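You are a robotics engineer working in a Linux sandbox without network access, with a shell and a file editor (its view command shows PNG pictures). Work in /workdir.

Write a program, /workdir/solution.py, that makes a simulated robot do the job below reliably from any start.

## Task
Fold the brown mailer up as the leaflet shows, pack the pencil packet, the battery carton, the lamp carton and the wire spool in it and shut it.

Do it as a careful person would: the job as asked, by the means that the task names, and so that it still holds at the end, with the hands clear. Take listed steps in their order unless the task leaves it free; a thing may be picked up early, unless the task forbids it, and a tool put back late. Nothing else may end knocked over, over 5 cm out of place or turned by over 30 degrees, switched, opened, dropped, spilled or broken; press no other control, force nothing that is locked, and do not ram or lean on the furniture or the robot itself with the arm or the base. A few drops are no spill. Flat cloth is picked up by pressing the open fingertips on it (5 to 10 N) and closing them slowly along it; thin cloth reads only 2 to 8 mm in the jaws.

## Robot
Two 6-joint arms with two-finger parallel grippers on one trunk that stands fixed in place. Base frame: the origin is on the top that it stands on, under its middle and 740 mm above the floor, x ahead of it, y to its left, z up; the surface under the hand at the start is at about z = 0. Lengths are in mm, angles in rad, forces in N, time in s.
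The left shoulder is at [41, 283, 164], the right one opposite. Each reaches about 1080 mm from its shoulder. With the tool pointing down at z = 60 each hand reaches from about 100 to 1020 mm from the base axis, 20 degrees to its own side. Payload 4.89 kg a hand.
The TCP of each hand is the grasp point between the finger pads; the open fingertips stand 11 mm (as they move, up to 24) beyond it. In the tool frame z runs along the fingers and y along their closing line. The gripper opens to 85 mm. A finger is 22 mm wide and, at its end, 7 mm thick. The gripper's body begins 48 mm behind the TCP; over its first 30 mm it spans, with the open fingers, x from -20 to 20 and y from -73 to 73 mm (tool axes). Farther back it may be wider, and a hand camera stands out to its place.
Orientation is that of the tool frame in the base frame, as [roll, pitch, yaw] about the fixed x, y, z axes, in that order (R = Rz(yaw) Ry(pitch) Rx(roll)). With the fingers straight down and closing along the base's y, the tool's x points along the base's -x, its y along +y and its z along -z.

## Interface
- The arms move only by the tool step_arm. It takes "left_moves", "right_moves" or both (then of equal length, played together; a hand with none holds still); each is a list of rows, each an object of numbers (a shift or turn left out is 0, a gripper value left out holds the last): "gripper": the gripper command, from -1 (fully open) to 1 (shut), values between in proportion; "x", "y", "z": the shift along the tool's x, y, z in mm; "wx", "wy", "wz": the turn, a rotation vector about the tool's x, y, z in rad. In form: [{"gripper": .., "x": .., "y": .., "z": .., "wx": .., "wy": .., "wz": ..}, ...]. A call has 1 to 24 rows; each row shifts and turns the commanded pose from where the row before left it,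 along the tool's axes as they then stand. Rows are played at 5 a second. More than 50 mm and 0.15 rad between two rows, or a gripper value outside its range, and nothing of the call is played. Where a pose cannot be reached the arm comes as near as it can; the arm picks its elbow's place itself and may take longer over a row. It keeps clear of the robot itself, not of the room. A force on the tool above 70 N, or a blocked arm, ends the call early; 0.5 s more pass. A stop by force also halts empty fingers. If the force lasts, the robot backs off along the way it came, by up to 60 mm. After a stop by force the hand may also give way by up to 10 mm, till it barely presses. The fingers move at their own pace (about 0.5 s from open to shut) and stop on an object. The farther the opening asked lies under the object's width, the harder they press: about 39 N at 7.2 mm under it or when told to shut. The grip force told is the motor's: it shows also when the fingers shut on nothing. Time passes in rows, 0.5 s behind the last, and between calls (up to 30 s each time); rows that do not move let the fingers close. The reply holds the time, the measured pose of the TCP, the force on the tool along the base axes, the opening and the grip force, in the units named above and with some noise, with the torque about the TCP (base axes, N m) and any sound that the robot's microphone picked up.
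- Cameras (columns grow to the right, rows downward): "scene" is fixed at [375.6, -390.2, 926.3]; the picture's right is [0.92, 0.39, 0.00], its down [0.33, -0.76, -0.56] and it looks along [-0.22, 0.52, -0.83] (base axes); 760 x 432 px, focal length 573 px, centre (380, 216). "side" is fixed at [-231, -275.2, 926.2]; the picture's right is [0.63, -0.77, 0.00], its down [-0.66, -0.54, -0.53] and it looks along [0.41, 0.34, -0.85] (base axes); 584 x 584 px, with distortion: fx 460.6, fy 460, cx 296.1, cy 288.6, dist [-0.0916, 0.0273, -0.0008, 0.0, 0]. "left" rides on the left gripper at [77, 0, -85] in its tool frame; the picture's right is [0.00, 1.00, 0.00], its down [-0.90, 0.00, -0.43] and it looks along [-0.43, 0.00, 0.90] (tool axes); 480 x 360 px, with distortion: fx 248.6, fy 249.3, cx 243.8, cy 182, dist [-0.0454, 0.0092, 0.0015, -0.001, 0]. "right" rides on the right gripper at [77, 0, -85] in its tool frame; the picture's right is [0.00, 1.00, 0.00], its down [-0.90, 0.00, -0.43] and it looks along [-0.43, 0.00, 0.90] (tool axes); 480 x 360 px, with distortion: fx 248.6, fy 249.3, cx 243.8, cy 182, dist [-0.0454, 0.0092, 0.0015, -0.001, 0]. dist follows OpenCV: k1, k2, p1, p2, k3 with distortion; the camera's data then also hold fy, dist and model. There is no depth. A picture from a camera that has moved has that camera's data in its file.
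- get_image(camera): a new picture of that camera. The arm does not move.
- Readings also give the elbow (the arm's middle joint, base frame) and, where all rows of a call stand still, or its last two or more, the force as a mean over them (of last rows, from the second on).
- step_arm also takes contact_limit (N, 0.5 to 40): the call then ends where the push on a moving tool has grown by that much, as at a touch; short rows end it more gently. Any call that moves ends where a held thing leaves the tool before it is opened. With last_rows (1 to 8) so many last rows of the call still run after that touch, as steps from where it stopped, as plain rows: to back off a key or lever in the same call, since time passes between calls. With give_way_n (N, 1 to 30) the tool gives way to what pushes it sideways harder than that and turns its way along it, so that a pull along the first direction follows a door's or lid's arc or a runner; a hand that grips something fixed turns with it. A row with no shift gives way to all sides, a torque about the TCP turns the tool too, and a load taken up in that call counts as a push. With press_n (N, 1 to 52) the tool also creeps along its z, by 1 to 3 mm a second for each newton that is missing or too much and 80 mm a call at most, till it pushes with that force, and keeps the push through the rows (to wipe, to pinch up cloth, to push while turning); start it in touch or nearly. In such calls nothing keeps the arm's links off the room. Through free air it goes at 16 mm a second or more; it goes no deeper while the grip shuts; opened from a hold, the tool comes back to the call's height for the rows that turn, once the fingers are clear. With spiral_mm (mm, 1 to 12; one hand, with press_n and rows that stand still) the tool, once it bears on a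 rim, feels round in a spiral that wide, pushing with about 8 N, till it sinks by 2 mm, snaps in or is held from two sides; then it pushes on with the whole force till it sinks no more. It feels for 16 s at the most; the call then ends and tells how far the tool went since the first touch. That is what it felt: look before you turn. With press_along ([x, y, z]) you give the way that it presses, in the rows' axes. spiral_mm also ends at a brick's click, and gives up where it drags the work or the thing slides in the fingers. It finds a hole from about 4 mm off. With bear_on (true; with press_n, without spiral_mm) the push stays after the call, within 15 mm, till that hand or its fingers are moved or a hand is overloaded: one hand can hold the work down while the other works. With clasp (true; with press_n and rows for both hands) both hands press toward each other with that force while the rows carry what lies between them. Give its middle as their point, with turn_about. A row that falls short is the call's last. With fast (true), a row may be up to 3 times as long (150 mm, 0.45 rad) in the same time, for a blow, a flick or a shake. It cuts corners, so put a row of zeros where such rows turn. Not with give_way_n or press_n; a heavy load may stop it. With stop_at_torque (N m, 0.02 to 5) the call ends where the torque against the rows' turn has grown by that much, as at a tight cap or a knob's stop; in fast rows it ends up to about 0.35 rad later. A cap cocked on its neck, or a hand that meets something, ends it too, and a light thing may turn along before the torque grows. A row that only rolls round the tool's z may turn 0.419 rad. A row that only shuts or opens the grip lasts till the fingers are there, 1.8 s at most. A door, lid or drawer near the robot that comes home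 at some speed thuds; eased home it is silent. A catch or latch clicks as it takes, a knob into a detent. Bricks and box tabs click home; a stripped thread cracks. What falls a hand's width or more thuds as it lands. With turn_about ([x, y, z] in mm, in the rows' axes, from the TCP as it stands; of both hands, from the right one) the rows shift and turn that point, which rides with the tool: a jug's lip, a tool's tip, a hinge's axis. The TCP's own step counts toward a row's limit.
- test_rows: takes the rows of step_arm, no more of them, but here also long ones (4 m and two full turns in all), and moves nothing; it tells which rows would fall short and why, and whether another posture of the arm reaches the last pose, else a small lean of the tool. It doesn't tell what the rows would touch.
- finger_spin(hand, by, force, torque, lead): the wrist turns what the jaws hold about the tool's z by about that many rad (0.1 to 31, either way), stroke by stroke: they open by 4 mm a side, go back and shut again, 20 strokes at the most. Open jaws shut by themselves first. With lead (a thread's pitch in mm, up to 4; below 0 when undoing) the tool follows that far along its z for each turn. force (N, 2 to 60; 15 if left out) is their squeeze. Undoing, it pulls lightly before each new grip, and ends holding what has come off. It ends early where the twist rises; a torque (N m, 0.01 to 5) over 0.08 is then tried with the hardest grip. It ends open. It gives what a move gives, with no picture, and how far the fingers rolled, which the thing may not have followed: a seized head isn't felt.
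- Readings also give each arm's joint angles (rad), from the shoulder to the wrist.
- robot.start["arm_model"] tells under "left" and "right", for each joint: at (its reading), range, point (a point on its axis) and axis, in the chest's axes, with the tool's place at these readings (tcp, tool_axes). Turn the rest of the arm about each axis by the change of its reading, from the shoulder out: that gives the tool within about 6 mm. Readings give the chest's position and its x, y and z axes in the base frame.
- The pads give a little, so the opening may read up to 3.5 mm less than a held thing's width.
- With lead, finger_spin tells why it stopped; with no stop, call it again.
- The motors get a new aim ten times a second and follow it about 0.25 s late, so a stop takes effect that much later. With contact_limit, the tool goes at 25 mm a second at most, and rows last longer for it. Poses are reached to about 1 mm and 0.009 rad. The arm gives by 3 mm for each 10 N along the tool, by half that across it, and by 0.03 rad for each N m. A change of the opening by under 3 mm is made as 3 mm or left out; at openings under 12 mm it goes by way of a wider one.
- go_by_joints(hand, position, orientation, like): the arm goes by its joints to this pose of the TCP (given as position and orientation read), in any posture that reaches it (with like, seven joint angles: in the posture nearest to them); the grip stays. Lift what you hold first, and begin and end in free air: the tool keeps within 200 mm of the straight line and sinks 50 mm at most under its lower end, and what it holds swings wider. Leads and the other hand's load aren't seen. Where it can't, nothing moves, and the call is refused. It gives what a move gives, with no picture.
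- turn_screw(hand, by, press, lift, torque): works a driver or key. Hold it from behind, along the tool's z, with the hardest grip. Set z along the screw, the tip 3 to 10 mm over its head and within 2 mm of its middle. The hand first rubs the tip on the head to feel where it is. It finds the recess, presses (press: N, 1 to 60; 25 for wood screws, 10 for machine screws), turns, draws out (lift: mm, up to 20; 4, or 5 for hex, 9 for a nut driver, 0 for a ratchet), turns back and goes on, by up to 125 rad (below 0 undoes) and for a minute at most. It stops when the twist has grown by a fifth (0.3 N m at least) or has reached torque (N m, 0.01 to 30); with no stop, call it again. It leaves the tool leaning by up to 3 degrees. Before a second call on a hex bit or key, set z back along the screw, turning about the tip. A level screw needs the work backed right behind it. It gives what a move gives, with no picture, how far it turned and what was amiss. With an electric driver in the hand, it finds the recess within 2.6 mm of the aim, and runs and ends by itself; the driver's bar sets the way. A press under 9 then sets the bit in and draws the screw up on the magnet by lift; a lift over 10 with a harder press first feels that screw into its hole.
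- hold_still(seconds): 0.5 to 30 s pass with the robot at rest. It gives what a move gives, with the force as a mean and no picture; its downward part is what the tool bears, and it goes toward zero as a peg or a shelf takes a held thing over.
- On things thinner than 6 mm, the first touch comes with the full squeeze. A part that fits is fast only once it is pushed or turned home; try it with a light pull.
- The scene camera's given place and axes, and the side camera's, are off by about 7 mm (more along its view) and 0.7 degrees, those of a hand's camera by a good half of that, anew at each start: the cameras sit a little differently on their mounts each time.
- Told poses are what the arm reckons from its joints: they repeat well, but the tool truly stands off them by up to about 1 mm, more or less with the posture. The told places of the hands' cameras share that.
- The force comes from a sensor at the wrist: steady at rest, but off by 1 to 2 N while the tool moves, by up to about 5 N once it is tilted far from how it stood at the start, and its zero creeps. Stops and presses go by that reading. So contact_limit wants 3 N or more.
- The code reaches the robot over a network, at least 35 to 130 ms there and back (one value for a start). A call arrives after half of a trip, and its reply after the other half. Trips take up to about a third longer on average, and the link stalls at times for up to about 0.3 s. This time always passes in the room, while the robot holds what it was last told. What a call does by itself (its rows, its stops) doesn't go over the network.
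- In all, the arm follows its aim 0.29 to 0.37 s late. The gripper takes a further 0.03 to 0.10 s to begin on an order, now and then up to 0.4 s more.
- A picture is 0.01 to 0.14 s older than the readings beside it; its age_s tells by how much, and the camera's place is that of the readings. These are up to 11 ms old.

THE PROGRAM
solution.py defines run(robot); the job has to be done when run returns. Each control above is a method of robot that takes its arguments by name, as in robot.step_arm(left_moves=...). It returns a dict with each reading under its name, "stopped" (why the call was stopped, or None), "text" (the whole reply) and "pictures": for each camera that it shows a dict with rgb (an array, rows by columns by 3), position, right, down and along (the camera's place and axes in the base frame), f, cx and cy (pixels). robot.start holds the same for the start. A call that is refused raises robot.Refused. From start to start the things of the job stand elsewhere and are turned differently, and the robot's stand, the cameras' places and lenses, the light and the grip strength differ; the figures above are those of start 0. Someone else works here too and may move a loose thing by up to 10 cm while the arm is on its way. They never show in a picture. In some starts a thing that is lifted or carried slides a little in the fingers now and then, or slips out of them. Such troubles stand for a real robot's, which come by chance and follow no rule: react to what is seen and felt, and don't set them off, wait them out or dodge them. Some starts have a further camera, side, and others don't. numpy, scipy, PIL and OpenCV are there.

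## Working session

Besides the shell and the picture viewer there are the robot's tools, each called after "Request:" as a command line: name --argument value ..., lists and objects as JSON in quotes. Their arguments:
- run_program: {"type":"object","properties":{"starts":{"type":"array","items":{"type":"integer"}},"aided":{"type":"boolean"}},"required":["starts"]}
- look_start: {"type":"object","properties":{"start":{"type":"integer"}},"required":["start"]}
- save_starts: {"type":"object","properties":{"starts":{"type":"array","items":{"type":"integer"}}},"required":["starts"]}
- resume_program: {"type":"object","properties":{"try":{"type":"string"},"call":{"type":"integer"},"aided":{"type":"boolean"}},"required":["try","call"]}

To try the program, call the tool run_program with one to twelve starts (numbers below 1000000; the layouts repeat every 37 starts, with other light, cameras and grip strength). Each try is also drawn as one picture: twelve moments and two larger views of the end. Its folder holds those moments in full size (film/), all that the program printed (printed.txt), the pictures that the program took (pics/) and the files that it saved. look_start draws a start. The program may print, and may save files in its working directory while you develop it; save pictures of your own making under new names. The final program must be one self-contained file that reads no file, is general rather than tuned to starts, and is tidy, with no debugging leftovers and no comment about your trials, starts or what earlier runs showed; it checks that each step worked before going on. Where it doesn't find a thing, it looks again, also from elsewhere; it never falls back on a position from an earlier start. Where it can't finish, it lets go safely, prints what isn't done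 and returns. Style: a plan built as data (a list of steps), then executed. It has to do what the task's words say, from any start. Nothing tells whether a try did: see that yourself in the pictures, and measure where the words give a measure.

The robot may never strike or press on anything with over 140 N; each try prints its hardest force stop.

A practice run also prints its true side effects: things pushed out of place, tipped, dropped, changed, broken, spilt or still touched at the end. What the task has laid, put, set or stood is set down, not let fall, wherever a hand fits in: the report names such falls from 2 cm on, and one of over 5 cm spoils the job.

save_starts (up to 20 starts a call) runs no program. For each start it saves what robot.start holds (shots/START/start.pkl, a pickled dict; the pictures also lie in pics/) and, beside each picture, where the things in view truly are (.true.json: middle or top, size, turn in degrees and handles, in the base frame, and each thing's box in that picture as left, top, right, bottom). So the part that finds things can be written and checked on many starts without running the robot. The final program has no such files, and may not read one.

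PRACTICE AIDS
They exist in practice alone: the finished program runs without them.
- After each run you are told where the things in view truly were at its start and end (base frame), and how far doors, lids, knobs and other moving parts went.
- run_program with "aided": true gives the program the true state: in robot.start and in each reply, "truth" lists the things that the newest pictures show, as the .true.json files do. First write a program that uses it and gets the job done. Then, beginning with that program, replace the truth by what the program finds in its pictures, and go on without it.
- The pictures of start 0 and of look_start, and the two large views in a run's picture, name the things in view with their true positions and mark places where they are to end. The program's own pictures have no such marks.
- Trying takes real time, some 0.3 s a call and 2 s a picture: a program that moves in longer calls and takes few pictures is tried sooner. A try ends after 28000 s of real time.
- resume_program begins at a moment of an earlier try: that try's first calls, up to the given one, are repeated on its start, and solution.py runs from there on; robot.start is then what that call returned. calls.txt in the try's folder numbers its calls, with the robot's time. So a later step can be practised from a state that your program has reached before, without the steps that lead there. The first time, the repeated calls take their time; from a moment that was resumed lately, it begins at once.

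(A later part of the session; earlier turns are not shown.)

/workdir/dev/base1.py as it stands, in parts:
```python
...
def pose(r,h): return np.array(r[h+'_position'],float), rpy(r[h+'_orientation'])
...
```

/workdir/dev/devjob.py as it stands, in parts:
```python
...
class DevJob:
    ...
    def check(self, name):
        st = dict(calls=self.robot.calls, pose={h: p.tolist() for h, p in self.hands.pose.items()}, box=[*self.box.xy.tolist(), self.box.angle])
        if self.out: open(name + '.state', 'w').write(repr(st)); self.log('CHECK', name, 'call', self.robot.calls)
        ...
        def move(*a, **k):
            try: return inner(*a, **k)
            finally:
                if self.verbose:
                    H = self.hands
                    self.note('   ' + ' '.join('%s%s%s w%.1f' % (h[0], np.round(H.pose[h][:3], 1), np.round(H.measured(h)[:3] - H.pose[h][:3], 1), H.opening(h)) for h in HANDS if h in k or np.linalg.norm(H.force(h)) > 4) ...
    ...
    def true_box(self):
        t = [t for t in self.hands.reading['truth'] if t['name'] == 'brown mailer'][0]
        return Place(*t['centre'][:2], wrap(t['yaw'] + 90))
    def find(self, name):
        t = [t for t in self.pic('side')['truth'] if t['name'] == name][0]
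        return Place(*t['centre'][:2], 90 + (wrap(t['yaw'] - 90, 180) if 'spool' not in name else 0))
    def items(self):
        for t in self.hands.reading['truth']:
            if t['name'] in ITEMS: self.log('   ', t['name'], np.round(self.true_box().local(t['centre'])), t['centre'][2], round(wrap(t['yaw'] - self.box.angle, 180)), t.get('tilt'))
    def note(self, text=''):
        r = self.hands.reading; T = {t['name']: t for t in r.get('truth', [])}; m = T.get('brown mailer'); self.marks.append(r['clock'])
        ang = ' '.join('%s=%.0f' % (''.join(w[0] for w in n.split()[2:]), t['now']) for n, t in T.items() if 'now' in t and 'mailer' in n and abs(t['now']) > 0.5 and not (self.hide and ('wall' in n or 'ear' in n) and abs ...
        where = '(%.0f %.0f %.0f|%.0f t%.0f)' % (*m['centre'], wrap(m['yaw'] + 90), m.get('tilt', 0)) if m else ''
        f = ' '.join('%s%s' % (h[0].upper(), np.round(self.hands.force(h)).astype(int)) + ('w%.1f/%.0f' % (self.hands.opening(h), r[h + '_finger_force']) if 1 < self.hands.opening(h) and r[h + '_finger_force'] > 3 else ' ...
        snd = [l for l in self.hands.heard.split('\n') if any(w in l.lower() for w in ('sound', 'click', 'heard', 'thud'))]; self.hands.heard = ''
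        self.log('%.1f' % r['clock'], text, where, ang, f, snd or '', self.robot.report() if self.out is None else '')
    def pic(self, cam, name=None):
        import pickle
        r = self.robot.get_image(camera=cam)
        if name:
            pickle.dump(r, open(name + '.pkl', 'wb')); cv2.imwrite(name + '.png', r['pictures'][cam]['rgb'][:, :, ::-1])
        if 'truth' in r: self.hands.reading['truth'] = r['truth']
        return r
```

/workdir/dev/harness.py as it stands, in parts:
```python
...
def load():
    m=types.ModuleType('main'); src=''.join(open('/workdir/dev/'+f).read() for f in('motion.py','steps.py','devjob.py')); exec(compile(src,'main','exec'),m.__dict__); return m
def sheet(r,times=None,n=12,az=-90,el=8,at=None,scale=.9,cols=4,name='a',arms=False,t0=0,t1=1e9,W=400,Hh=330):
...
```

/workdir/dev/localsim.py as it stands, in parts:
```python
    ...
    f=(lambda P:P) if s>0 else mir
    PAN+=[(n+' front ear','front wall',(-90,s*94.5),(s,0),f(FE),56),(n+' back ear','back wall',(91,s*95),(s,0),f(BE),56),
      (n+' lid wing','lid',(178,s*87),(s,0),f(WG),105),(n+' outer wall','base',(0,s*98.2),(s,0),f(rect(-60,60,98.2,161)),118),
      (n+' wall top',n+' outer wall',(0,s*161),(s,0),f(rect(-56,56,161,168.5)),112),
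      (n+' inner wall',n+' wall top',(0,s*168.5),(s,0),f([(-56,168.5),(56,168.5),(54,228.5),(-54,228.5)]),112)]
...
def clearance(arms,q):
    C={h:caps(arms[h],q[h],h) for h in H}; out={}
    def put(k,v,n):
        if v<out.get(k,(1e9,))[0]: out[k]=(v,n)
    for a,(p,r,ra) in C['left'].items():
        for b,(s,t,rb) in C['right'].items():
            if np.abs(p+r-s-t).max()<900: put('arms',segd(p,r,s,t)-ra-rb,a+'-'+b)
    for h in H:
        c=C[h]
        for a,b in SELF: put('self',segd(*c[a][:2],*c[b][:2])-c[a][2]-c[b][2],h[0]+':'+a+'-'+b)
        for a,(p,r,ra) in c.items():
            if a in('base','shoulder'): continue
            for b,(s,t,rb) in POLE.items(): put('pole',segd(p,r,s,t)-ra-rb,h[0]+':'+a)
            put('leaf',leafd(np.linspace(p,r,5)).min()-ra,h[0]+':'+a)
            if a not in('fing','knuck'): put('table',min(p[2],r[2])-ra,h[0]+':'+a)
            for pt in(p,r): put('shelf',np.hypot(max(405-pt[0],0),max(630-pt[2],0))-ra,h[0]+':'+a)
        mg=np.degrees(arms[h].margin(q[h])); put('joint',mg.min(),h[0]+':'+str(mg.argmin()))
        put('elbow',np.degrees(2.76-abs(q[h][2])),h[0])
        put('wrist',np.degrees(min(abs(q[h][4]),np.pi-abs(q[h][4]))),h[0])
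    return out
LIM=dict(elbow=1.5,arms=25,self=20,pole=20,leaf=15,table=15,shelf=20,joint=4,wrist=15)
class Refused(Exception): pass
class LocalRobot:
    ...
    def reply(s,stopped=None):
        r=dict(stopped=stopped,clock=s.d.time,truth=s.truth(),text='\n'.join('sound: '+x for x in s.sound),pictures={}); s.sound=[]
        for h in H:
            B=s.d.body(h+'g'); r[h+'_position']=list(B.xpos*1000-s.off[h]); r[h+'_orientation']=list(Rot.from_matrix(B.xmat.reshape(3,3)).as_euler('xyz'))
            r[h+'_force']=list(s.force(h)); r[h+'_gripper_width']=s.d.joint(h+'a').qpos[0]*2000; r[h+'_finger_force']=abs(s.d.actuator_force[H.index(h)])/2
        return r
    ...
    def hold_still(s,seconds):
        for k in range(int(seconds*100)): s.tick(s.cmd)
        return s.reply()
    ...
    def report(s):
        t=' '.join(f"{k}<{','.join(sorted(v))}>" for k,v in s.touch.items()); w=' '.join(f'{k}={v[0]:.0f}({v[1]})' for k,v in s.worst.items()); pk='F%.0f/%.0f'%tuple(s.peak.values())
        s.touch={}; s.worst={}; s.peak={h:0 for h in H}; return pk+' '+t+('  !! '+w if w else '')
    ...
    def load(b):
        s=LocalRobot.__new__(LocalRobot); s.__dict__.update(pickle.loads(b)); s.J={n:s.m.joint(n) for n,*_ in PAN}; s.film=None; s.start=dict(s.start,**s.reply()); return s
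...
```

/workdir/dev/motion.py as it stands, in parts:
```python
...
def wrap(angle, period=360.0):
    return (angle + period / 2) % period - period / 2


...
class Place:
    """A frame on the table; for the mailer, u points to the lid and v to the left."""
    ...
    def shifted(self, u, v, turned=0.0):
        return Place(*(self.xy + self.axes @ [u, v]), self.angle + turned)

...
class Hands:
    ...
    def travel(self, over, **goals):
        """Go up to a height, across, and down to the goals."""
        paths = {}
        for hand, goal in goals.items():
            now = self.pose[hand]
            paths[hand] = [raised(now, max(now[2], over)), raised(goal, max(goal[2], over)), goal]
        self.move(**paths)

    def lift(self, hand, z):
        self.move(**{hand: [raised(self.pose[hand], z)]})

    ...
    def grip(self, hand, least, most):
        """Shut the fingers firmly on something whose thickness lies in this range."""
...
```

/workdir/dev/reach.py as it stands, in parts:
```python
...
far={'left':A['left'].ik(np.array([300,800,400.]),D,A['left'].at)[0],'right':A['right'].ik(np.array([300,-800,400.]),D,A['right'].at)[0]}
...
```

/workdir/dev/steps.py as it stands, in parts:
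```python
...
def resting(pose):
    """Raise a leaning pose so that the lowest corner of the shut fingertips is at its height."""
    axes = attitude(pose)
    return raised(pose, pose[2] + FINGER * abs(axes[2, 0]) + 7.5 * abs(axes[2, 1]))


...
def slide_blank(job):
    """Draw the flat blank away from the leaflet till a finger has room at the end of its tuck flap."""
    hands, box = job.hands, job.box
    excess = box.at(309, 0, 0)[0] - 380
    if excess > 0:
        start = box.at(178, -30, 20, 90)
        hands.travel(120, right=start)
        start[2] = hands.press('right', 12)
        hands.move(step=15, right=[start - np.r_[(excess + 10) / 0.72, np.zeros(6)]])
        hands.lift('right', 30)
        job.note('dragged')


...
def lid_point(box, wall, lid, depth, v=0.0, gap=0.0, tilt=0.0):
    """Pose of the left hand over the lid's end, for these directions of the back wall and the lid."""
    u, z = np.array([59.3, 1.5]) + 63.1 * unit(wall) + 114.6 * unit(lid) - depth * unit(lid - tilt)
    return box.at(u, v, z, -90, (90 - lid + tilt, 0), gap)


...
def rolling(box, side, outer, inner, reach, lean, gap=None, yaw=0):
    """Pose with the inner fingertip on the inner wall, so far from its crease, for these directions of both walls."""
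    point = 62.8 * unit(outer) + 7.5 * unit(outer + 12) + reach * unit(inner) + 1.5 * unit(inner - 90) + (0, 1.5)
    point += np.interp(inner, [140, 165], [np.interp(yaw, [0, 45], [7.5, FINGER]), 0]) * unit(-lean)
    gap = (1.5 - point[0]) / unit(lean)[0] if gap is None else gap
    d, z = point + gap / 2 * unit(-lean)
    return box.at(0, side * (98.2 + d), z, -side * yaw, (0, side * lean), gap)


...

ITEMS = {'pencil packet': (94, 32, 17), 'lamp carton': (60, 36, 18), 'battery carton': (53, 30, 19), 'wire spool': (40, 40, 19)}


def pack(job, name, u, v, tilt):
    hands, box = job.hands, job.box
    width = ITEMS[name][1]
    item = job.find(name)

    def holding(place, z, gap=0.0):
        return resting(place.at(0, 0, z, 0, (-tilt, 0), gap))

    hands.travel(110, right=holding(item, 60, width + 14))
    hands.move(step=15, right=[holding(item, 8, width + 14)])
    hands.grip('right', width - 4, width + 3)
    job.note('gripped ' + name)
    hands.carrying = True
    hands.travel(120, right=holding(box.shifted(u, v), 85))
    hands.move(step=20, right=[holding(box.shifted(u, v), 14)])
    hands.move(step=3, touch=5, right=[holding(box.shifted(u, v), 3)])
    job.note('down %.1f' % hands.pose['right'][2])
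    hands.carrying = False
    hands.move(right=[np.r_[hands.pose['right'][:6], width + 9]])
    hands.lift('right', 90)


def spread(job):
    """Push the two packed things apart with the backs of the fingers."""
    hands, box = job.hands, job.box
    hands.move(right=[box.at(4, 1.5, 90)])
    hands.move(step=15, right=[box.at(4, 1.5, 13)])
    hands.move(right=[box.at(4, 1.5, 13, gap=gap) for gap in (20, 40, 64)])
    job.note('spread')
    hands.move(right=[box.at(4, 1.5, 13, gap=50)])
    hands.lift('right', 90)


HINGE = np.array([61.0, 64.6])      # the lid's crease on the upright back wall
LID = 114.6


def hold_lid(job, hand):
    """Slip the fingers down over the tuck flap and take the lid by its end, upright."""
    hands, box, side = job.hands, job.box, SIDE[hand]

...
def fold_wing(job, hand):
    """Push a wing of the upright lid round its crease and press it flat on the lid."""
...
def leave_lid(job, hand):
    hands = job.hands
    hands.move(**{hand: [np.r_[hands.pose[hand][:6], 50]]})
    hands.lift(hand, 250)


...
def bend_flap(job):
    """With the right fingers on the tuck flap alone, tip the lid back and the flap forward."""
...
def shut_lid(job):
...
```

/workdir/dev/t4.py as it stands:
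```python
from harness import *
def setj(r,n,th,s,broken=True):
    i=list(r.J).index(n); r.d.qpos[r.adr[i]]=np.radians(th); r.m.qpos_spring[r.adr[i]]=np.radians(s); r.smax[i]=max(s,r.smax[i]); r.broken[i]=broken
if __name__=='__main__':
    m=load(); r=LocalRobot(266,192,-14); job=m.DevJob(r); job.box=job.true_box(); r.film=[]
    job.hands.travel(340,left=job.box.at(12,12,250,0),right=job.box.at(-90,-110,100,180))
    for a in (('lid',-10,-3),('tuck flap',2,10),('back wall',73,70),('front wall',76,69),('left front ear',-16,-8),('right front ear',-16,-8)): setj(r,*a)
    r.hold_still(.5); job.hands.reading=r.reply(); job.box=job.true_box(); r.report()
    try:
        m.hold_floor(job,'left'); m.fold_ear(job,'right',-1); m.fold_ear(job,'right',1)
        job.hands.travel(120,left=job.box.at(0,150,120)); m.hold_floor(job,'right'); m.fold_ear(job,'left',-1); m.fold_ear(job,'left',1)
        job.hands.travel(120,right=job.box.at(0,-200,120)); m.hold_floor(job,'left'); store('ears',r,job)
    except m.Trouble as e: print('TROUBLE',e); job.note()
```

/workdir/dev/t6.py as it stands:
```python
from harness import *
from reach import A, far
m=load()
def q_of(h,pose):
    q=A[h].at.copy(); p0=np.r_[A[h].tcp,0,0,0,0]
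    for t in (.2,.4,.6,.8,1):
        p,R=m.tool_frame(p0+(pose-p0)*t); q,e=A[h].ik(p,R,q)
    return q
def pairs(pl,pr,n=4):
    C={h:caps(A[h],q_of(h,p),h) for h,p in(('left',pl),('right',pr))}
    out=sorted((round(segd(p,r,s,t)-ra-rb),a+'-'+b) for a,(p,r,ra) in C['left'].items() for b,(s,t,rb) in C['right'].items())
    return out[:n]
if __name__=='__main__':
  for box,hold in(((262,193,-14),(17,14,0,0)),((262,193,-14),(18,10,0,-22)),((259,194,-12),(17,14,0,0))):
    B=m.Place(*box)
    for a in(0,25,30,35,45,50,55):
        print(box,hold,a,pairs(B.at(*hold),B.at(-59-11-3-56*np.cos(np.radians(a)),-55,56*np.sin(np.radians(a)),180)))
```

```bash
cd /workdir/dev; python3 - <<'E'
import re
s=open('localsim.py').read()
s=s.replace("            for pt in(p,r): put('shelf'","            put('wall',min(p[1],r[1])-ra+630,h[0]+':'+a)\n            for pt in(p,r): put('shelf'")
s=s.replace("LIM=dict(","LIM=dict(wall=40,")
open('localsim.py','w').write(s)
s=open('steps.py').read()
a=s.index('def pack(job'); b=s.index("HINGE = np.array")
s=s[:a]+'''def pack(job, name, u, v, tilt):
    hands, box = job.hands, job.box
    width = ITEMS[name][1]
    item = job.find(name)

    def holding(place, z, gap=0.0):
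        return resting(place.at(0, 0, z, 0, (-tilt, 0), gap))

    hands.travel(110, left=holding(item, 60, width + 14))
    hands.move(step=15, left=[holding(item, 8, width + 14)])
    hands.grip('left', width - 4, width + 3)
    job.note('gripped ' + name)
    hands.carrying = True
    hands.lift('left', 110)
    hands.move(left=[holding(box.shifted(-60, v - 40), 110), holding(box.shifted(u, v), 85)])
    job.note('over')
    hands.move(step=20, left=[holding(box.shifted(u, v), 14)])
    hands.move(step=3, touch=4, left=[holding(box.shifted(u, v), 3)])
    job.note('down %.1f' % hands.pose['left'][2])
    hands.carrying = False
    hands.move(left=[np.r_[hands.pose['left'][:6], width + 9]])
    hands.lift('left', 90)
    hands.move(left=[holding(box.shifted(-60, v - 40), 110, width + 9)])


def spread(job):
    """Push the two packed things apart with the backs of the fingers."""
    hands, box = job.hands, job.box

    def between(z, gap):
        return box.at(14, -1, z, 0, (-7, 0), gap)

    hands.move(left=[between(90, 0)])
    hands.move(step=15, left=[between(14, 0)])
    hands.move(left=[between(14, gap) for gap in (20, 40, 64)])
    job.note('spread')
    hands.move(left=[between(14, 50)])
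    hands.lift('left', 90)


'''+s[b:]
open('steps.py','w').write(s)
s=open('devjob.py').read()
s=s.replace("return Place(*t['centre'][:2], 90 + (wrap(t['yaw'] - 90, 180) if 'spool' not in name else 0))","return Place(*t['centre'][:2], -90 + wrap(t['yaw'] + 90, 180) if 'spool' not in name else 0)")
open('devjob.py','w').write(s)
E
cat > t12.py <<'E'
from t4 import *
m=load(); r=LocalRobot(247,63,-18); job=m.DevJob(r); job.box=job.true_box(); r.film=[]; m.DevJob.hide=True
job.hands.travel(290,left=job.box.at(0,130,250,0),right=job.box.at(0,-130,250,0))
A=[('lid',-12,-3),('tuck flap',14,22),('back wall',88,68),('front wall',88,68)]
for s in('left','right'):
    A+=[(s+' front ear',89.5,80),(s+' back ear',89.5,80),(s+' outer wall',90,50),(s+' wall top',90,50),(s+' inner wall',90,55)]
    for k in '012': r.d.eq_active[r.m.equality(s+k).id]=1
for a in A: setj(r,*a)
a=r.m.jnt_qposadr[r.m.body('wire spool').jntadr[0]]; r.d.qpos[a:a+2]=(.017,-.131)
r.hold_still(.5); job.hands.reading=r.reply(); job.box=job.true_box(); r.report(); hands=job.hands
hands.move(right=[m.TABLE.at(400,-330,280)]); job.note('parked')
m.pack(job,'pencil packet',6,31,4); m.pack(job,'battery carton',22,-33,9); m.spread(job); m.pack(job,'lamp carton',23,6,9); m.pack(job,'wire spool',-28,-25,-15); job.note(); job.items()
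E
python3 t12.py
```

```text
5.5 parked (247 63 1|-18 t0) fw=78 l=-5 tf=20 L[0 0 0] R[0 0 0]  F0/0   !! wall=-24(r:elbow)
11.2 gripped pencil packet (247 63 1|-18 t0) fw=79 l=-5 tf=20 L[0 0 0]w31.5/39 R[0 0 0]  F0/0 pencil packet<lpad>
15.6 over (247 63 1|-18 t0) fw=79 l=-5 tf=20 L[0 0 0]w31.5/39 R[0 0 0]  F1/0 pencil packet<lpad>
18.4 down 9.6 (247 63 1|-18 t0) fw=79 l=-5 tf=20 L[0 0 1]w31.5/39 R[0 0 0]  F4/0 pencil packet<lpad>
27.6 gripped battery carton (247 63 1|-18 t0) fw=79 l=-5 tf=21 L[1 1 3]w29.6/39 R[0 0 0]  F13/0 pencil packet<lpad> lamp carton<lbrk> battery carton<lpad>
32.6 over (247 63 1|-18 t0) fw=79 l=-5 tf=21 L[0 0 0]w29.6/39 R[0 0 0]  F3/0 battery carton<lpad> lamp carton<lbrk>
35.1 down 13.4 (247 63 1|-18 t0) fw=79 l=-5 tf=21 L[0 0 1]w29.6/39 R[0 0 0]  F4/0 battery carton<lpad>
42.9 spread (247 63 1|-18 t0) fw=79 l=-5 tf=21 L[0 0 0] R[0 0 0]  F3/0 battery carton<lbrk,lpad> pencil packet<lbrk>
50.6 gripped lamp carton (247 63 1|-18 t0) fw=79 l=-5 tf=21 L[0 0 0]w35.4/39 R[0 0 0]  F0/0 lamp carton<lpad>  !! arms=-12(rear-shoulder) pole=17(l:w2)
55.2 over (247 63 1|-18 t0) fw=79 l=-5 tf=21 L[0 0 0]w35.4/39 R[0 0 0]  F0/0 lamp carton<lpad>  !! arms=-12(rear-shoulder)
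58.0 down 9.6 (247 63 1|-18 t0) fw=79 l=-5 tf=21 L[0 0 1]w35.4/39 R[0 0 0]  F4/0 lamp carton<lpad>
66.2 gripped wire spool (247 63 1|-18 t0) fw=79 l=-5 tf=21 L[0 0 0]w39.5/39 R[0 0 0]  F5/0 lamp carton<lpad> wire spool<lpad>  !! pole=9(l:cam) arms=14(knuck-shoulder)
69.6 over (247 63 1|-18 t0) fw=79 l=-5 tf=21 L[0 0 0]w39.5/39 R[0 0 0]  F0/0 wire spool<lpad>  !! arms=13(knuck-shoulder)
72.5 down 10.2 (247 63 1|-18 t0) fw=79 l=-5 tf=21 L[-1  0  1]w39.5/39 R[0 0 0]  F4/0 wire spool<lpad> tuck flap<lwri>
75.6  (247 63 1|-18 t0) fw=79 l=-5 tf=21 L[0 0 0] R[0 0 0]  F5/0 tuck flap<lwri> wire spool<lpad>
    pencil packet [ 6. 61.] 11.497794943588074 0 0.00035910494972745706
    battery carton [ 24. -62.] 12.49737815638617 4 0.00035911408393950634
    lamp carton [23.  6.] 11.997759844838546 0 0.0003591039348006652
    wire spool [-27. -25.] 12.498072030768268 90 0.001663988847435155
```

```bash
cd /workdir/dev; cat > t13.py <<'E'
from t6 import *
P={}
for f in sorted(glob.glob('/workdir/shots/*/pics/000_side.true.json')):
    for t in json.load(open(f))['things']:
        if t['name'] in m.ITEMS: P.setdefault(t['name'],[]).append((*t['centre'][:2],t['yaw']))
def ext(L):
    L=np.array(L); h=ConvexHull(L[:,:2]).vertices; return L[h]
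B=m.Place(245,62,-18)
def ev(qr,pose):
    c=clearance(A,{'right':qr,'left':q_of('left',pose)}); k=min(('arms','pole','self'),key=lambda k:c[k][0]); return round(c[k][0]),c[k][1]
for park in [(430,-60,290,0),(420,-120,290,0),(400,-40,300,0),(430,-60,290,-60),(450,-20,300,0)]:
    qr=q_of('right',np.r_[park,0,0,0]); c=clearance(A,{'right':qr,'left':far['left']}); print(park,qr.round(2)[:3],{k:round(v[0]) for k,v in c.items() if k in('wall','leaf','shelf')})
    for n,tilts in (('pencil packet',[4]),('battery carton',[9]),('lamp carton',[9,18])):
        for t in tilts: print('   ',n,t,min(ev(qr,m.Place(*p).at(0,0,z,0,(-t,0),50)) for p in ext(P[n]) for z in (8,60,110)))
    for a,t in ((0,-15),(20,-15),(20,-22),(40,-22),(180,20),(200,20)):
        print('    spool',a,t,min(ev(qr,m.Place(*p[:2],a if a<100 else a-360).at(0,0,z,0,(-t,0),50)) for p in ext(P['wire spool']) for z in (8,60,110)))
    print('    box',min(ev(qr,B.at(u,v,z,0,(-t,0),50)) for u,v,t in((6,31,4),(22,-33,9),(-28,-25,-15)) for z in (8,60,110)))
E
python3 t13.py
```

```text
(430, -60, 290, 0) [0.5 0.  1.6] {'leaf': 46, 'wall': 68, 'shelf': 34}
    pencil packet 4 (17, 'w1-cam')
    battery carton 9 (65, 'l:w2')
    lamp carton 9 (9, 'l:w2')
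    lamp carton 18 (3, 'l:w2')
    spool 0 -15 (8, 'knuck-shoulder')
    spool 20 -15 (7, 'cam-shoulder')
    spool 20 -22 (15, 'cam-shoulder')
    spool 40 -22 (8, 'cam-shoulder')
    spool 180 20 (13, 'knuck-shoulder')
    spool 200 20 (18, 'l:knuck')
    box (89, 'l:cam-w1')
(420, -120, 290, 0) [ 0.4 -0.1  1.8] {'leaf': 60, 'wall': 42, 'shelf': 36}
    pencil packet 4 (58, 'w1-cam')
    battery carton 9 (65, 'l:w2')
    lamp carton 9 (9, 'l:w2')
    lamp carton 18 (3, 'l:w2')
    spool 0 -15 (-7, 'knuck-shoulder')
    spool 20 -15 (-1, 'cam-shoulder')
    spool 20 -22 (5, 'cam-shoulder')
    spool 40 -22 (-1, 'cam-shoulder')
    spool 180 20 (-2, 'knuck-shoulder')
    spool 200 20 (17, 'knuck-shoulder')
    box (89, 'l:cam-w1')
(400, -40, 300, 0) [0.6 0.  1.6] {'leaf': 81, 'wall': 68, 'shelf': 25}
    pencil packet 4 (2, 'w1-cam')
    battery carton 9 (43, 'w1-cam')
    lamp carton 9 (9, 'l:w2')
    lamp carton 18 (3, 'l:w2')
    spool 0 -15 (17, 'knuck-shoulder')
    spool 20 -15 (14, 'cam-shoulder')
    spool 20 -22 (18, 'l:knuck')
    spool 40 -22 (10, 'l:knuck')
    spool 180 20 (23, 'knuck-shoulder')
    spool 200 20 (18, 'l:knuck')
    box (89, 'l:cam-w1')
(430, -60, 290, -60) [0.5 0.  1.6] {'leaf': 46, 'wall': 68, 'shelf': 34}
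    pencil packet 4 (27, 'w1-cam')
    battery carton 9 (65, 'l:w2')
    lamp carton 9 (9, 'l:w2')
    lamp carton 18 (3, 'l:w2')
    spool 0 -15 (8, 'knuck-shoulder')
    spool 20 -15 (7, 'cam-shoulder')
    spool 20 -22 (15, 'cam-shoulder')
    spool 40 -22 (8, 'cam-shoulder')
    spool 180 20 (13, 'knuck-shoulder')
    spool 200 20 (18, 'l:knuck')
    box (89, 'l:cam-w1')
(450, -20, 300, 0) [0.6 0.1 1.5] {'leaf': 49, 'wall': 94, 'shelf': 24}
    pencil packet 4 (20, 'w1-cam')
    battery carton 9 (65, 'l:w2')
    lamp carton 9 (9, 'l:w2')
    lamp carton 18 (3, 'l:w2')
    spool 0 -15 (15, 'knuck-shoulder')
    spool 20 -15 (12, 'cam-shoulder')
    spool 20 -22 (18, 'l:knuck')
    spool 40 -22 (10, 'l:knuck')
    spool 180 20 (20, 'knuck-shoulder')
    spool 200 20 (18, 'l:knuck')
    box (89, 'l:cam-w1')
```

```bash
cd /workdir/dev
python3 - <<'E'
from t13 import *
for n in P: print(n, ext(P[n]).tolist())
E
./mk 053 tray <<'E'
job.hide=True; job.pic('side'); job.box=job.true_box(); box=job.box
hands.move(left=[box.at(0,200,200,0)])
hands.move(right=[np.r_[hands.pose['right'][:6],24]]); hands.lift('right',80); hands.move(right=[box.at(0,-87,80)]); hands.move(step=3,right=[box.at(0,-87,55)]); job.note('repressed'); hands.lift('right',90)
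hands.move(right=[box.at(0,-180,200),TABLE.at(340,-160,290,-60),TABLE.at(440,-50,292,-60)])
hands.move(left=[TABLE.at(170,60,140,-45),TABLE.at(150,-100,120,-45)]); job.note('there'); job.check('parked')
def test(*poses):
    track=[hands.pose['left'],*poses]
    r=robot.test_rows(left_moves=[hands.row(a,b) for a,b in zip(track,track[1:])])
    return r
r=test(TABLE.at(17,-131,100,0),TABLE.at(17,-131,8,0)); job.log({k:v for k,v in r.items() if k not in('truth','pictures')})
for p in [(17,-131),(41,-131),(17,-177),(41,-177),(0,-200),(0,-100)]:
    out=[]
    for a,t in ((0,0),(-90,0),(0,-10),(0,-15),(0,-22),(20,-15),(20,-22),(40,-22),(-180,20),(-160,20),(-160,30)):
        r=test(*[resting(Place(*p,a).at(0,0,z,0,(-t,0),52)) for z in (110,8)]); out.append('%d,%d:%s'%(a,t,'X' if 'short' in r['text'] and 'no row' not in r['text'].lower() else 'ok'))
    job.log(p,*out)
job.log(r['text'])
for p in [(82,-149),(107,-149),(82,-194),(107,-194),(70,-210),(60,-120)]:
    out=[]
    for a,t in ((-84,0),(-84,9),(-84,18),(-84,-9),(-264,0),(-264,9),(-264,-9)):
        r=test(*[resting(Place(*p,a).at(0,0,z,0,(-t,0),48)) for z in (110,8)]); out.append('%d,%d:%s'%(a,t,'X' if 'short' in r['text'] and 'no row' not in r['text'].lower() else 'ok'))
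    job.log(p,*out)
E
```

```text
(430, -60, 290, 0) [0.5 0.  1.6] {'leaf': 46, 'wall': 68, 'shelf': 34}
    pencil packet 4 (17, 'w1-cam')
    battery carton 9 (65, 'l:w2')
    lamp carton 9 (9, 'l:w2')
    lamp carton 18 (3, 'l:w2')
    spool 0 -15 (8, 'knuck-shoulder')
    spool 20 -15 (7, 'cam-shoulder')
    spool 20 -22 (15, 'cam-shoulder')
    spool 40 -22 (8, 'cam-shoulder')
    spool 180 20 (13, 'knuck-shoulder')
    spool 200 20 (18, 'l:knuck')
    box (89, 'l:cam-w1')
(420, -120, 290, 0) [ 0.4 -0.1  1.8] {'leaf': 60, 'wall': 42, 'shelf': 36}
    pencil packet 4 (58, 'w1-cam')
    battery carton 9 (65, 'l:w2')
    lamp carton 9 (9, 'l:w2')
    lamp carton 18 (3, 'l:w2')
    spool 0 -15 (-7, 'knuck-shoulder')
    spool 20 -15 (-1, 'cam-shoulder')
    spool 20 -22 (5, 'cam-shoulder')
    spool 40 -22 (-1, 'cam-shoulder')
    spool 180 20 (-2, 'knuck-shoulder')
    spool 200 20 (17, 'knuck-shoulder')
    box (89, 'l:cam-w1')
(400, -40, 300, 0) [0.6 0.  1.6] {'leaf': 81, 'wall': 68, 'shelf': 25}
    pencil packet 4 (2, 'w1-cam')
    battery carton 9 (43, 'w1-cam')
    lamp carton 9 (9, 'l:w2')
    lamp carton 18 (3, 'l:w2')
    spool 0 -15 (17, 'knuck-shoulder')
    spool 20 -15 (14, 'cam-shoulder')
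    spool 20 -22 (18, 'l:knuck')
    spool 40 -22 (10, 'l:knuck')
    spool 180 20 (23, 'knuck-shoulder')
    spool 200 20 (18, 'l:knuck')
    box (89, 'l:cam-w1')
(430, -60, 290, -60) [0.5 0.  1.6] {'leaf': 46, 'wall': 68, 'shelf': 34}
    pencil packet 4 (27, 'w1-cam')
    battery carton 9 (65, 'l:w2')
    lamp carton 9 (9, 'l:w2')
    lamp carton 18 (3, 'l:w2')
    spool 0 -15 (8, 'knuck-shoulder')
    spool 20 -15 (7, 'cam-shoulder')
    spool 20 -22 (15, 'cam-shoulder')
    spool 40 -22 (8, 'cam-shoulder')
    spool 180 20 (13, 'knuck-shoulder')
    spool 200 20 (18, 'l:knuck')
    box (89, 'l:cam-w1')
(450, -20, 300, 0) [0.6 0.1 1.5] {'leaf': 49, 'wall': 94, 'shelf': 24}
    pencil packet 4 (20, 'w1-cam')
    battery carton 9 (65, 'l:w2')
    lamp carton 9 (9, 'l:w2')
    lamp carton 18 (3, 'l:w2')
    spool 0 -15 (15, 'knuck-shoulder')
    spool 20 -15 (12, 'cam-shoulder')
    spool 20 -22 (18, 'l:knuck')
    spool 40 -22 (10, 'l:knuck')
    spool 180 20 (20, 'knuck-shoulder')
    spool 200 20 (18, 'l:knuck')
    box (89, 'l:cam-w1')
pencil packet [[207.0, -150.0, -88.0], [210.0, -182.0, -87.0], [232.0, -182.0, -86.0], [227.0, -154.0, -87.0], [226.0, -149.0, -86.0], [210.0, -141.0, -88.0], [208.0, -143.0, -88.0]]
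battery carton [[145.0, -136.0, -96.0], [148.0, -170.0, -95.0], [169.0, -171.0, -94.0], [165.0, -142.0, -95.0], [164.0, -138.0, -94.0], [148.0, -128.0, -96.0], [146.0, -130.0, -96.0]]
lamp carton [[82.0, -157.0, -85.0], [85.0, -191.0, -84.0], [107.0, -194.0, -83.0], [102.0, -164.0, -84.0], [101.0, -161.0, -83.0], [85.0, -149.0, -85.0], [83.0, -151.0, -85.0]]
wire spool [[17.0, -138.0, -91.0], [20.0, -173.0, -90.0], [41.0, -177.0, -89.0], [37.0, -146.0, -90.0], [36.0, -144.0, -89.0], [20.0, -131.0, -91.0], [18.0, -132.0, -91.0]]
```

Request:
resume_program --try "053_start2" --call 200 --aided true

```text
start 2: the program ran to its end; ended at 450 s after 118 calls; force stops 0; side effects: none; picture: runs/056_start2/film.png
truly, at the start (base frame, mm): brown mailer middle [158.0, 210.0, 2.0], turned -99.0 degrees; pencil packet middle [211.0, -168.0, 13.0], turned -87.0 degrees; brown mailer inside top [162.0, 209.0, 3.0], turned -99.0 degrees; battery carton middle [149.0, -156.0, 14.0], turned -95.0 degrees; lamp carton middle [86.0, -178.0, 13.0], turned -84.0 degrees; wire spool middle [21.0, -159.0, 14.0], turned -90.0 degrees; mailer leaflet middle [551.0, 135.0, 133.0], turned -109.0 degrees; brown mailer tuck flap middle [420.0, 169.0, 2.0], turned to -0.0 degrees (shut 90.0, open 0.0); brown mailer lid middle [335.0, 182.0, 2.0], turned to -0.0 degrees (shut 90.0, open 0.0); brown mailer left lid wing middle [353.0, 291.0, 2.0], turned to 0.0 degrees (shut 90.0, open 0.0); brown mailer right lid wing middle [319.0, 73.0, 2.0], turned to 0.0 degrees (shut 90.0, open 0.0); calculator middle [620.0, -475.0, 10.0], turned -102.0 degrees; brown mailer back wall middle [248.0, 196.0, 2.0], turned to -0.0 degrees (shut 90.0, open 0.0); brown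 mailer left back ear middle [265.0, 316.0, 2.0], turned to 0.0 degrees (shut 90.0, open 0.0); brown mailer right back ear middle [227.0, 76.0, 2.0], turned to 0.0 degrees (shut 90.0, open 0.0); orange t-shirt middle [359.0, -441.0, 39.0], its own corners (two of the hem, then the upper outer ends) [[419.0, -417.0, 5.0], [368.0, -464.0, 5.0], [251.0, -430.0, 5.0], [334.0, -402.0, 5.0]], the middle of its top edge [343.0, -419.0, 80.0], 17% lying open
truly, at the end (base frame, mm): brown mailer middle [245.0, 60.0, 2.0], turned -108.0 degrees; pencil packet middle [211.0, -168.0, 13.0], turned -87.0 degrees; brown mailer inside top [248.0, 59.0, 3.0], turned -108.0 degrees; battery carton middle [149.0, -156.0, 14.0], turned -95.0 degrees; lamp carton middle [86.0, -178.0, 13.0], turned -84.0 degrees; wire spool middle [21.0, -159.0, 14.0], turned -90.0 degrees; brown mailer right wall top middle [216.0, -30.0, 64.0], turned to 92.6 degrees (shut 90.0, open 0.0); brown mailer right lid wing middle [280.0, -67.0, 121.0], turned to 0.3 degrees (shut 90.0, open 0.0); brown mailer right outer wall middle [215.0, -33.0, 33.0], turned to 89.6 degrees (shut 90.0, open 0.0); brown mailer right inner wall middle [217.0, -27.0, 33.0], turned to 86.7 degrees (shut 90.0, open 0.0); brown mailer right back ear middle [247.0, -40.0, 32.0], turned to 89.5 degrees (shut 90.0, open 0.0); goods tray middle [116.0, -168.0, 6.0], turned -90.0 degrees; brown mailer tuck flap middle [324.0, 35.0, 204.0], turned to 14.6 degrees (shut 90.0, open 0.0); brown mailer front wall middle [188.0, 78.0, 33.0], turned to 89.2 degrees (shut 90.0, open 0.0); brown mailer lid middle [314.0, 38.0, 121.0], turned to -11.7 degrees (shut 90.0, open 0.0); brown mailer back wall middle [301.0, 42.0, 33.0], turned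 to 89.2 degrees (shut 90.0, open 0.0)
truly, parts that move: brown mailer tuck flap turns from 90 (shut) to 0 (open) degrees: -0 at the start, -0 to 14.6 on the way, 14.6 at the end; brown mailer lid turns from 90 (shut) to 0 (open) degrees: -0 at the start, -11.7 to -0 on the way, -11.7 at the end; brown mailer left lid wing turns from 90 (shut) to 0 (open) degrees: 0 at the start, 0 to 0.3 on the way, 0.3 at the end; brown mailer right lid wing turns from 90 (shut) to 0 (open) degrees: 0 at the start, 0 to 0.3 on the way, 0.3 at the end; brown mailer back wall turns from 90 (shut) to 0 (open) degrees: -0 at the start, -0 to 89.2 on the way, 89.2 at the end; brown mailer left back ear turns from 90 (shut) to 0 (open) degrees: 0 at the start, 0 to 0 on the way, 0 at the end; brown mailer right back ear turns from 90 (shut) to 0 (open) degrees: 0 at the start, 0 to 89.6 on the way, 89.5 at the end; brown mailer right wall top turns from 90 (shut) to 0 (open) degrees: 85.1 at the start, 84.8 to 93.8 on the way, 92.6 at the end
```

```bash
/workdir/dev/L
```

```text
432.5 repressed (245 61 2|-18 t0) l=-12 tf=15 L[0 0 0] R[-1  1 10]  
440.2 there (245 60 2|-18 t0) tf=15 l=-12 L[0 0 1] R[0 0 0]  
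CHECK parked call 209
{'stopped': None, 'text': "left hand would fall short: row 2 (row 2: the arm would meet the robot's body; short by 85.0 mm and 0.0 rad; no clear posture reaches the last pose from here; it does with the tool turned by [-0.192, 0.192, 0.0] rad about the base axes)", 'left hand would fall short': "row 2 (row 2: the arm would meet the robot's body; short by 85.0 mm and 0.0 rad; no clear posture reaches the last pose from here; it does with the tool turned by [-0.192, 0.192, 0.0] rad about the base axes)"}
(17, -131) 0,0:X -90,0:X 0,-10:ok 0,-15:ok 0,-22:ok 20,-15:ok 20,-22:ok 40,-22:ok -180,20:ok -160,20:ok -160,30:ok
(41, -131) 0,0:X -90,0:X 0,-10:ok 0,-15:ok 0,-22:ok 20,-15:ok 20,-22:ok 40,-22:ok -180,20:ok -160,20:ok -160,30:ok
(17, -177) 0,0:X -90,0:X 0,-10:X 0,-15:X 0,-22:X 20,-15:ok 20,-22:ok 40,-22:ok -180,20:X -160,20:ok -160,30:ok
(41, -177) 0,0:X -90,0:X 0,-10:X 0,-15:ok 0,-22:ok 20,-15:ok 20,-22:ok 40,-22:ok -180,20:ok -160,20:ok -160,30:ok
(0, -200) 0,0:X -90,0:X 0,-10:X 0,-15:X 0,-22:X 20,-15:X 20,-22:X 40,-22:X -180,20:X -160,20:X -160,30:X
(0, -100) 0,0:X -90,0:X 0,-10:ok 0,-15:ok 0,-22:ok 20,-15:X 20,-22:X 40,-22:X -180,20:ok -160,20:X -160,30:X
left hand would fall short: row 2 (row 2: the arm would meet the robot's body; short by 6.0 mm and 0.0 rad; no clear posture reaches the last pose from here; it does with the tool turned by [0.209, 0.07, -0.122] rad about the base axes)
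(82, -149) -84,0:ok -84,9:ok -84,18:ok -84,-9:ok -264,0:ok -264,9:X -264,-9:ok
(107, -149) -84,0:ok -84,9:ok -84,18:ok -84,-9:ok -264,0:ok -264,9:ok -264,-9:ok
(82, -194) -84,0:ok -84,9:ok -84,18:ok -84,-9:X -264,0:X -264,9:X -264,-9:ok
(107, -194) -84,0:ok -84,9:ok -84,18:ok -84,-9:ok -264,0:ok -264,9:X -264,-9:ok
(70, -210) -84,0:X -84,9:ok -84,18:ok -84,-9:X -264,0:X -264,9:X -264,-9:X
(60, -120) -84,0:ok -84,9:ok -84,18:ok -84,-9:ok -264,0:ok -264,9:ok -264,-9:ok
```

```bash
cd /workdir/dev; python3 - <<'E'
s=open('steps.py').read()
s=s.replace("def pack(job, name, u, v, tilt):","def pack(job, name, u, v, tilt, more=0):")
s=s.replace("""    def holding(place, z, gap=0.0):
        return resting(place.at(0, 0, z, 0, (-tilt, 0), gap))
""","""    def holding(place, z, gap=0.0):
        return resting(place.at(0, 0, z, 0, (-tilt - more * (place is item), 0), gap))
""")
s=s.replace("width + 14","width + 12")
open('steps.py','w').write(s)
s=open('devjob.py').read()
s=s.replace("if 'spool' not in name else 0)","if 'spool' not in name else 20)")
open('devjob.py','w').write(s)
E
./mk 056 parked <<'E'
job.hide=True; job.pic('side'); job.box=job.true_box(); box=job.box
job.pic('left','l0')
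pack(job,'pencil packet',6,31,4); pack(job,'battery carton',22,-33,9); spread(job); job.pic('left','l1'); job.items()
pack(job,'lamp carton',23,6,9); pack(job,'wire spool',-28,-25,-14,-6); job.pic('left','l2'); job.items(); job.note()
hands.move(left=[box.at(-40,60,150,0), box.at(0,150,250,-45)]); hands.move(right=[TABLE.at(340,-160,290,-30),box.at(30,-190,200,0)]); job.check('packed'); job.pic('side'); job.box=job.true_box()
hold_lid(job,'left'); fold_wing(job,'right'); leave_lid(job,'left'); hands.move(left=[job.box.at(60,170,250,0)]); hold_lid(job,'right'); fold_wing(job,'left'); job.check('wings')
bend_flap(job); job.check('flap'); shut_lid(job); job.check('tucked')
E
```

```text
(no output)
```

Request:
resume_program --try "056_start2" --call 209 --aided true

```text
start 2: the program ran to its end; ended at 545 s after 64 calls; force stops 0; side effects: kit box lid is still touched; kit box flap is still touched; picture: runs/057_start2/film.png
truly, at the start (base frame, mm): brown mailer middle [158.0, 210.0, 2.0], turned -99.0 degrees; pencil packet middle [211.0, -168.0, 13.0], turned -87.0 degrees; brown mailer inside top [162.0, 209.0, 3.0], turned -99.0 degrees; battery carton middle [149.0, -156.0, 14.0], turned -95.0 degrees; lamp carton middle [86.0, -178.0, 13.0], turned -84.0 degrees; wire spool middle [21.0, -159.0, 14.0], turned -90.0 degrees; mailer leaflet middle [551.0, 135.0, 133.0], turned -109.0 degrees; brown mailer tuck flap middle [420.0, 169.0, 2.0], turned to -0.0 degrees (shut 90.0, open 0.0); brown mailer lid middle [335.0, 182.0, 2.0], turned to -0.0 degrees (shut 90.0, open 0.0); brown mailer left lid wing middle [353.0, 291.0, 2.0], turned to 0.0 degrees (shut 90.0, open 0.0); brown mailer right lid wing middle [319.0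, 73.0, 2.0], turned to 0.0 degrees (shut 90.0, open 0.0); calculator middle [620.0, -475.0, 10.0], turned -102.0 degrees; brown mailer back wall middle [248.0, 196.0, 2.0], turned to -0.0 degrees (shut 90.0, open 0.0); brown mailer left back ear middle [265.0, 316.0, 2.0], turned to 0.0 degrees (shut 90.0, open 0.0); brown mailer right back ear middle [227.0, 76.0, 2.0], turned to 0.0 degrees (shut 90.0, open 0.0); orange t-shirt middle [359.0, -441.0, 39.0], its own corners (two of the hem, then the upper outer ends) [[419.0, -417.0, 5.0], [368.0, -464.0, 5.0], [251.0, -430.0, 5.0], [334.0, -402.0, 5.0]], the middle of its top edge [343.0, -419.0, 80.0], 17% lying open
truly, at the end (base frame, mm): brown mailer middle [248.0, 55.0, 2.0], turned -108.0 degrees; pencil packet middle [273.0, 113.0, 12.0], turned -17.0 degrees; brown mailer inside top [252.0, 54.0, 3.0], turned -108.0 degrees; battery carton middle [253.0, -7.0, 13.0], turned -12.0 degrees; lamp carton middle [270.0, 59.0, 12.0], turned -18.0 degrees; wire spool middle [213.0, 44.0, 13.0], turned -129.0 degrees; brown mailer tuck flap middle [303.0, 37.0, 207.0], turned to 0.1 degrees (shut 90.0, open 0.0); brown mailer right lid wing middle [254.0, -39.0, 123.0], turned to 89.5 degrees (shut 90.0, open 0.0); brown mailer left lid wing middle [338.0, 142.0, 123.0], turned to 0.3 degrees (shut 90.0, open 0.0); brown mailer lid middle [304.0, 37.0, 122.0], turned to -0.2 degrees (shut 90.0, open 0.0); brown mailer right wall top middle [219.0, -36.0, 64.0], turned to 92.5 degrees (shut 90.0, open 0.0); brown mailer left wall top middle [278.0, 146.0, 64.0], turned to 93.6 degrees (shut 90.0, open 0.0); brown mailer right outer wall middle [218.0, -39.0, 33.0], turned to 89.6 degrees (shut 90.0, open 0.0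); brown mailer right back ear middle [250.0, -46.0, 32.0], turned to 89.5 degrees (shut 90.0, open 0.0); brown mailer right inner wall middle [220.0, -32.0, 33.0], turned to 86.8 degrees (shut 90.0, open 0.0); brown mailer left back ear middle [308.0, 135.0, 32.0], turned to 89.5 degrees (shut 90.0, open 0.0)
truly, parts that move: brown mailer tuck flap turns from 90 (shut) to 0 (open) degrees: -0 at the start, -0 to 15.3 on the way, 0.1 at the end; brown mailer lid turns from 90 (shut) to 0 (open) degrees: -0 at the start, -13.8 to -0 on the way, -0.2 at the end; brown mailer left lid wing turns from 90 (shut) to 0 (open) degrees: 0 at the start, 0 to 0.3 on the way, 0.3 at the end; brown mailer right lid wing turns from 90 (shut) to 0 (open) degrees: 0 at the start, 0 to 172 on the way, 89.5 at the end; brown mailer back wall turns from 90 (shut) to 0 (open) degrees: -0 at the start, -0 to 90.4 on the way, 90.4 at the end; brown mailer left back ear turns from 90 (shut) to 0 (open) degrees: 0 at the start, 0 to 89.5 on the way, 89.5 at the end; brown mailer right back ear turns from 90 (shut) to 0 (open) degrees: 0 at the start, 0 to 89.6 on the way, 89.5 at the end; brown mailer right wall top turns from 90 (shut) to 0 (open) degrees: 85.1 at the start, 84.8 to 93.8 on the way, 92.5 at the end
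```

```bash
/workdir/dev/L
```

```text
445.9 gripped pencil packet (245 60 6|-18 t4) tf=15 l=-14 L[0 0 0]w31.2/45 R[1 0 0]  
450.5 over (245 60 2|-18 t0) l=-14 tf=15 L[0 0 0]w31.2/45 R[0 0 0]  
453.8 down 4.8 (245 60 2|-18 t0) l=-14 L[1 0 1]w31.2/45 R[ 1  0 -1]  
464.3 gripped battery carton (245 60 2|-18 t0) tf=15 L[0 0 0]w30.0/45 R[0 0 0]  
469.5 over (245 60 2|-18 t0) l=-14 tf=15 L[1 0 0]w30.0/45 R[0 0 0]  
472.8 down 7.7 (245 60 2|-18 t0) l=-14 L[1 0 1]w30.0/45 R[0 0 0]  
482.1 spread (245 59 2|-18 t0)  L[1 1 6] R[0 0 0]  
    pencil packet [ 6. 57.] 12.0 0 0
    battery carton [ 24. -57.] 13.0 6 0
    lamp carton [ -79. -272.] 13.0 -66 0
    wire spool [-147. -274.] 14.0 -72 0
491.9 gripped lamp carton (245 56 2|-18 t0) tf=15 l=-13 L[0 0 0]w35.1/44 R[ 0  0 -1]  
496.7 over (245 56 2|-18 t0) l=-13 tf=15 L[1 0 0]w35.1/44 R[1 0 0]  
500.0 down 6.7 (245 55 2|-18 t0) l=-13 L[1 0 1]w35.1/44 R[1 0 0]  
510.4 gripped wire spool (245 55 2|-18 t0) tf=15 l=-13 L[0 1 0]w39.9/45 R[0 0 0]  
514.2 over (245 55 2|-18 t0) l=-13 L[0 0 0]w39.9/45 R[1 0 0]  
517.4 down 9.6 (245 55 2|-18 t0)  L[0 0 2]w39.9/45 R[1 0 0]  
    pencil packet [ 6. 63.] 12.0 2 0
    battery carton [ 24. -56.] 13.0 6 0
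    lamp carton [21. 11.] 12.0 0 0
    wire spool [-29. -20.] 13.0 69 0
520.8  (245 55 2|-18 t0) l=-13 tf=15 L[0 0 0] R[1 0 0]  
CHECK packed call 264
535.4 lid held (244 56 2|-18 t0) tf=2 l=-2 L[0 0 3]w3.3/40 R[0 0 0]  
540.8 wing pushed (249 54 2|-17 t0) rlw=172 tf=1 L[3 2 5]w3.3/40 R[-3 -2 -1]  
TROUBLE stopped in row 13 (right hand): the arm was blocked (forearm on something outside); the commanded pose is now the measured one ["right joints allow a turn about the tool's z of: [1.92, -4.014]", 'the right forearm leant on something, up to 62 N', 'hardest press of base, trunk or arm so far: 59 N']
544.8 trouble (248 55 2|-18 t0) rlw=90 L[0 0 1]w2.7/40 R[ 1 -1  0]  
```

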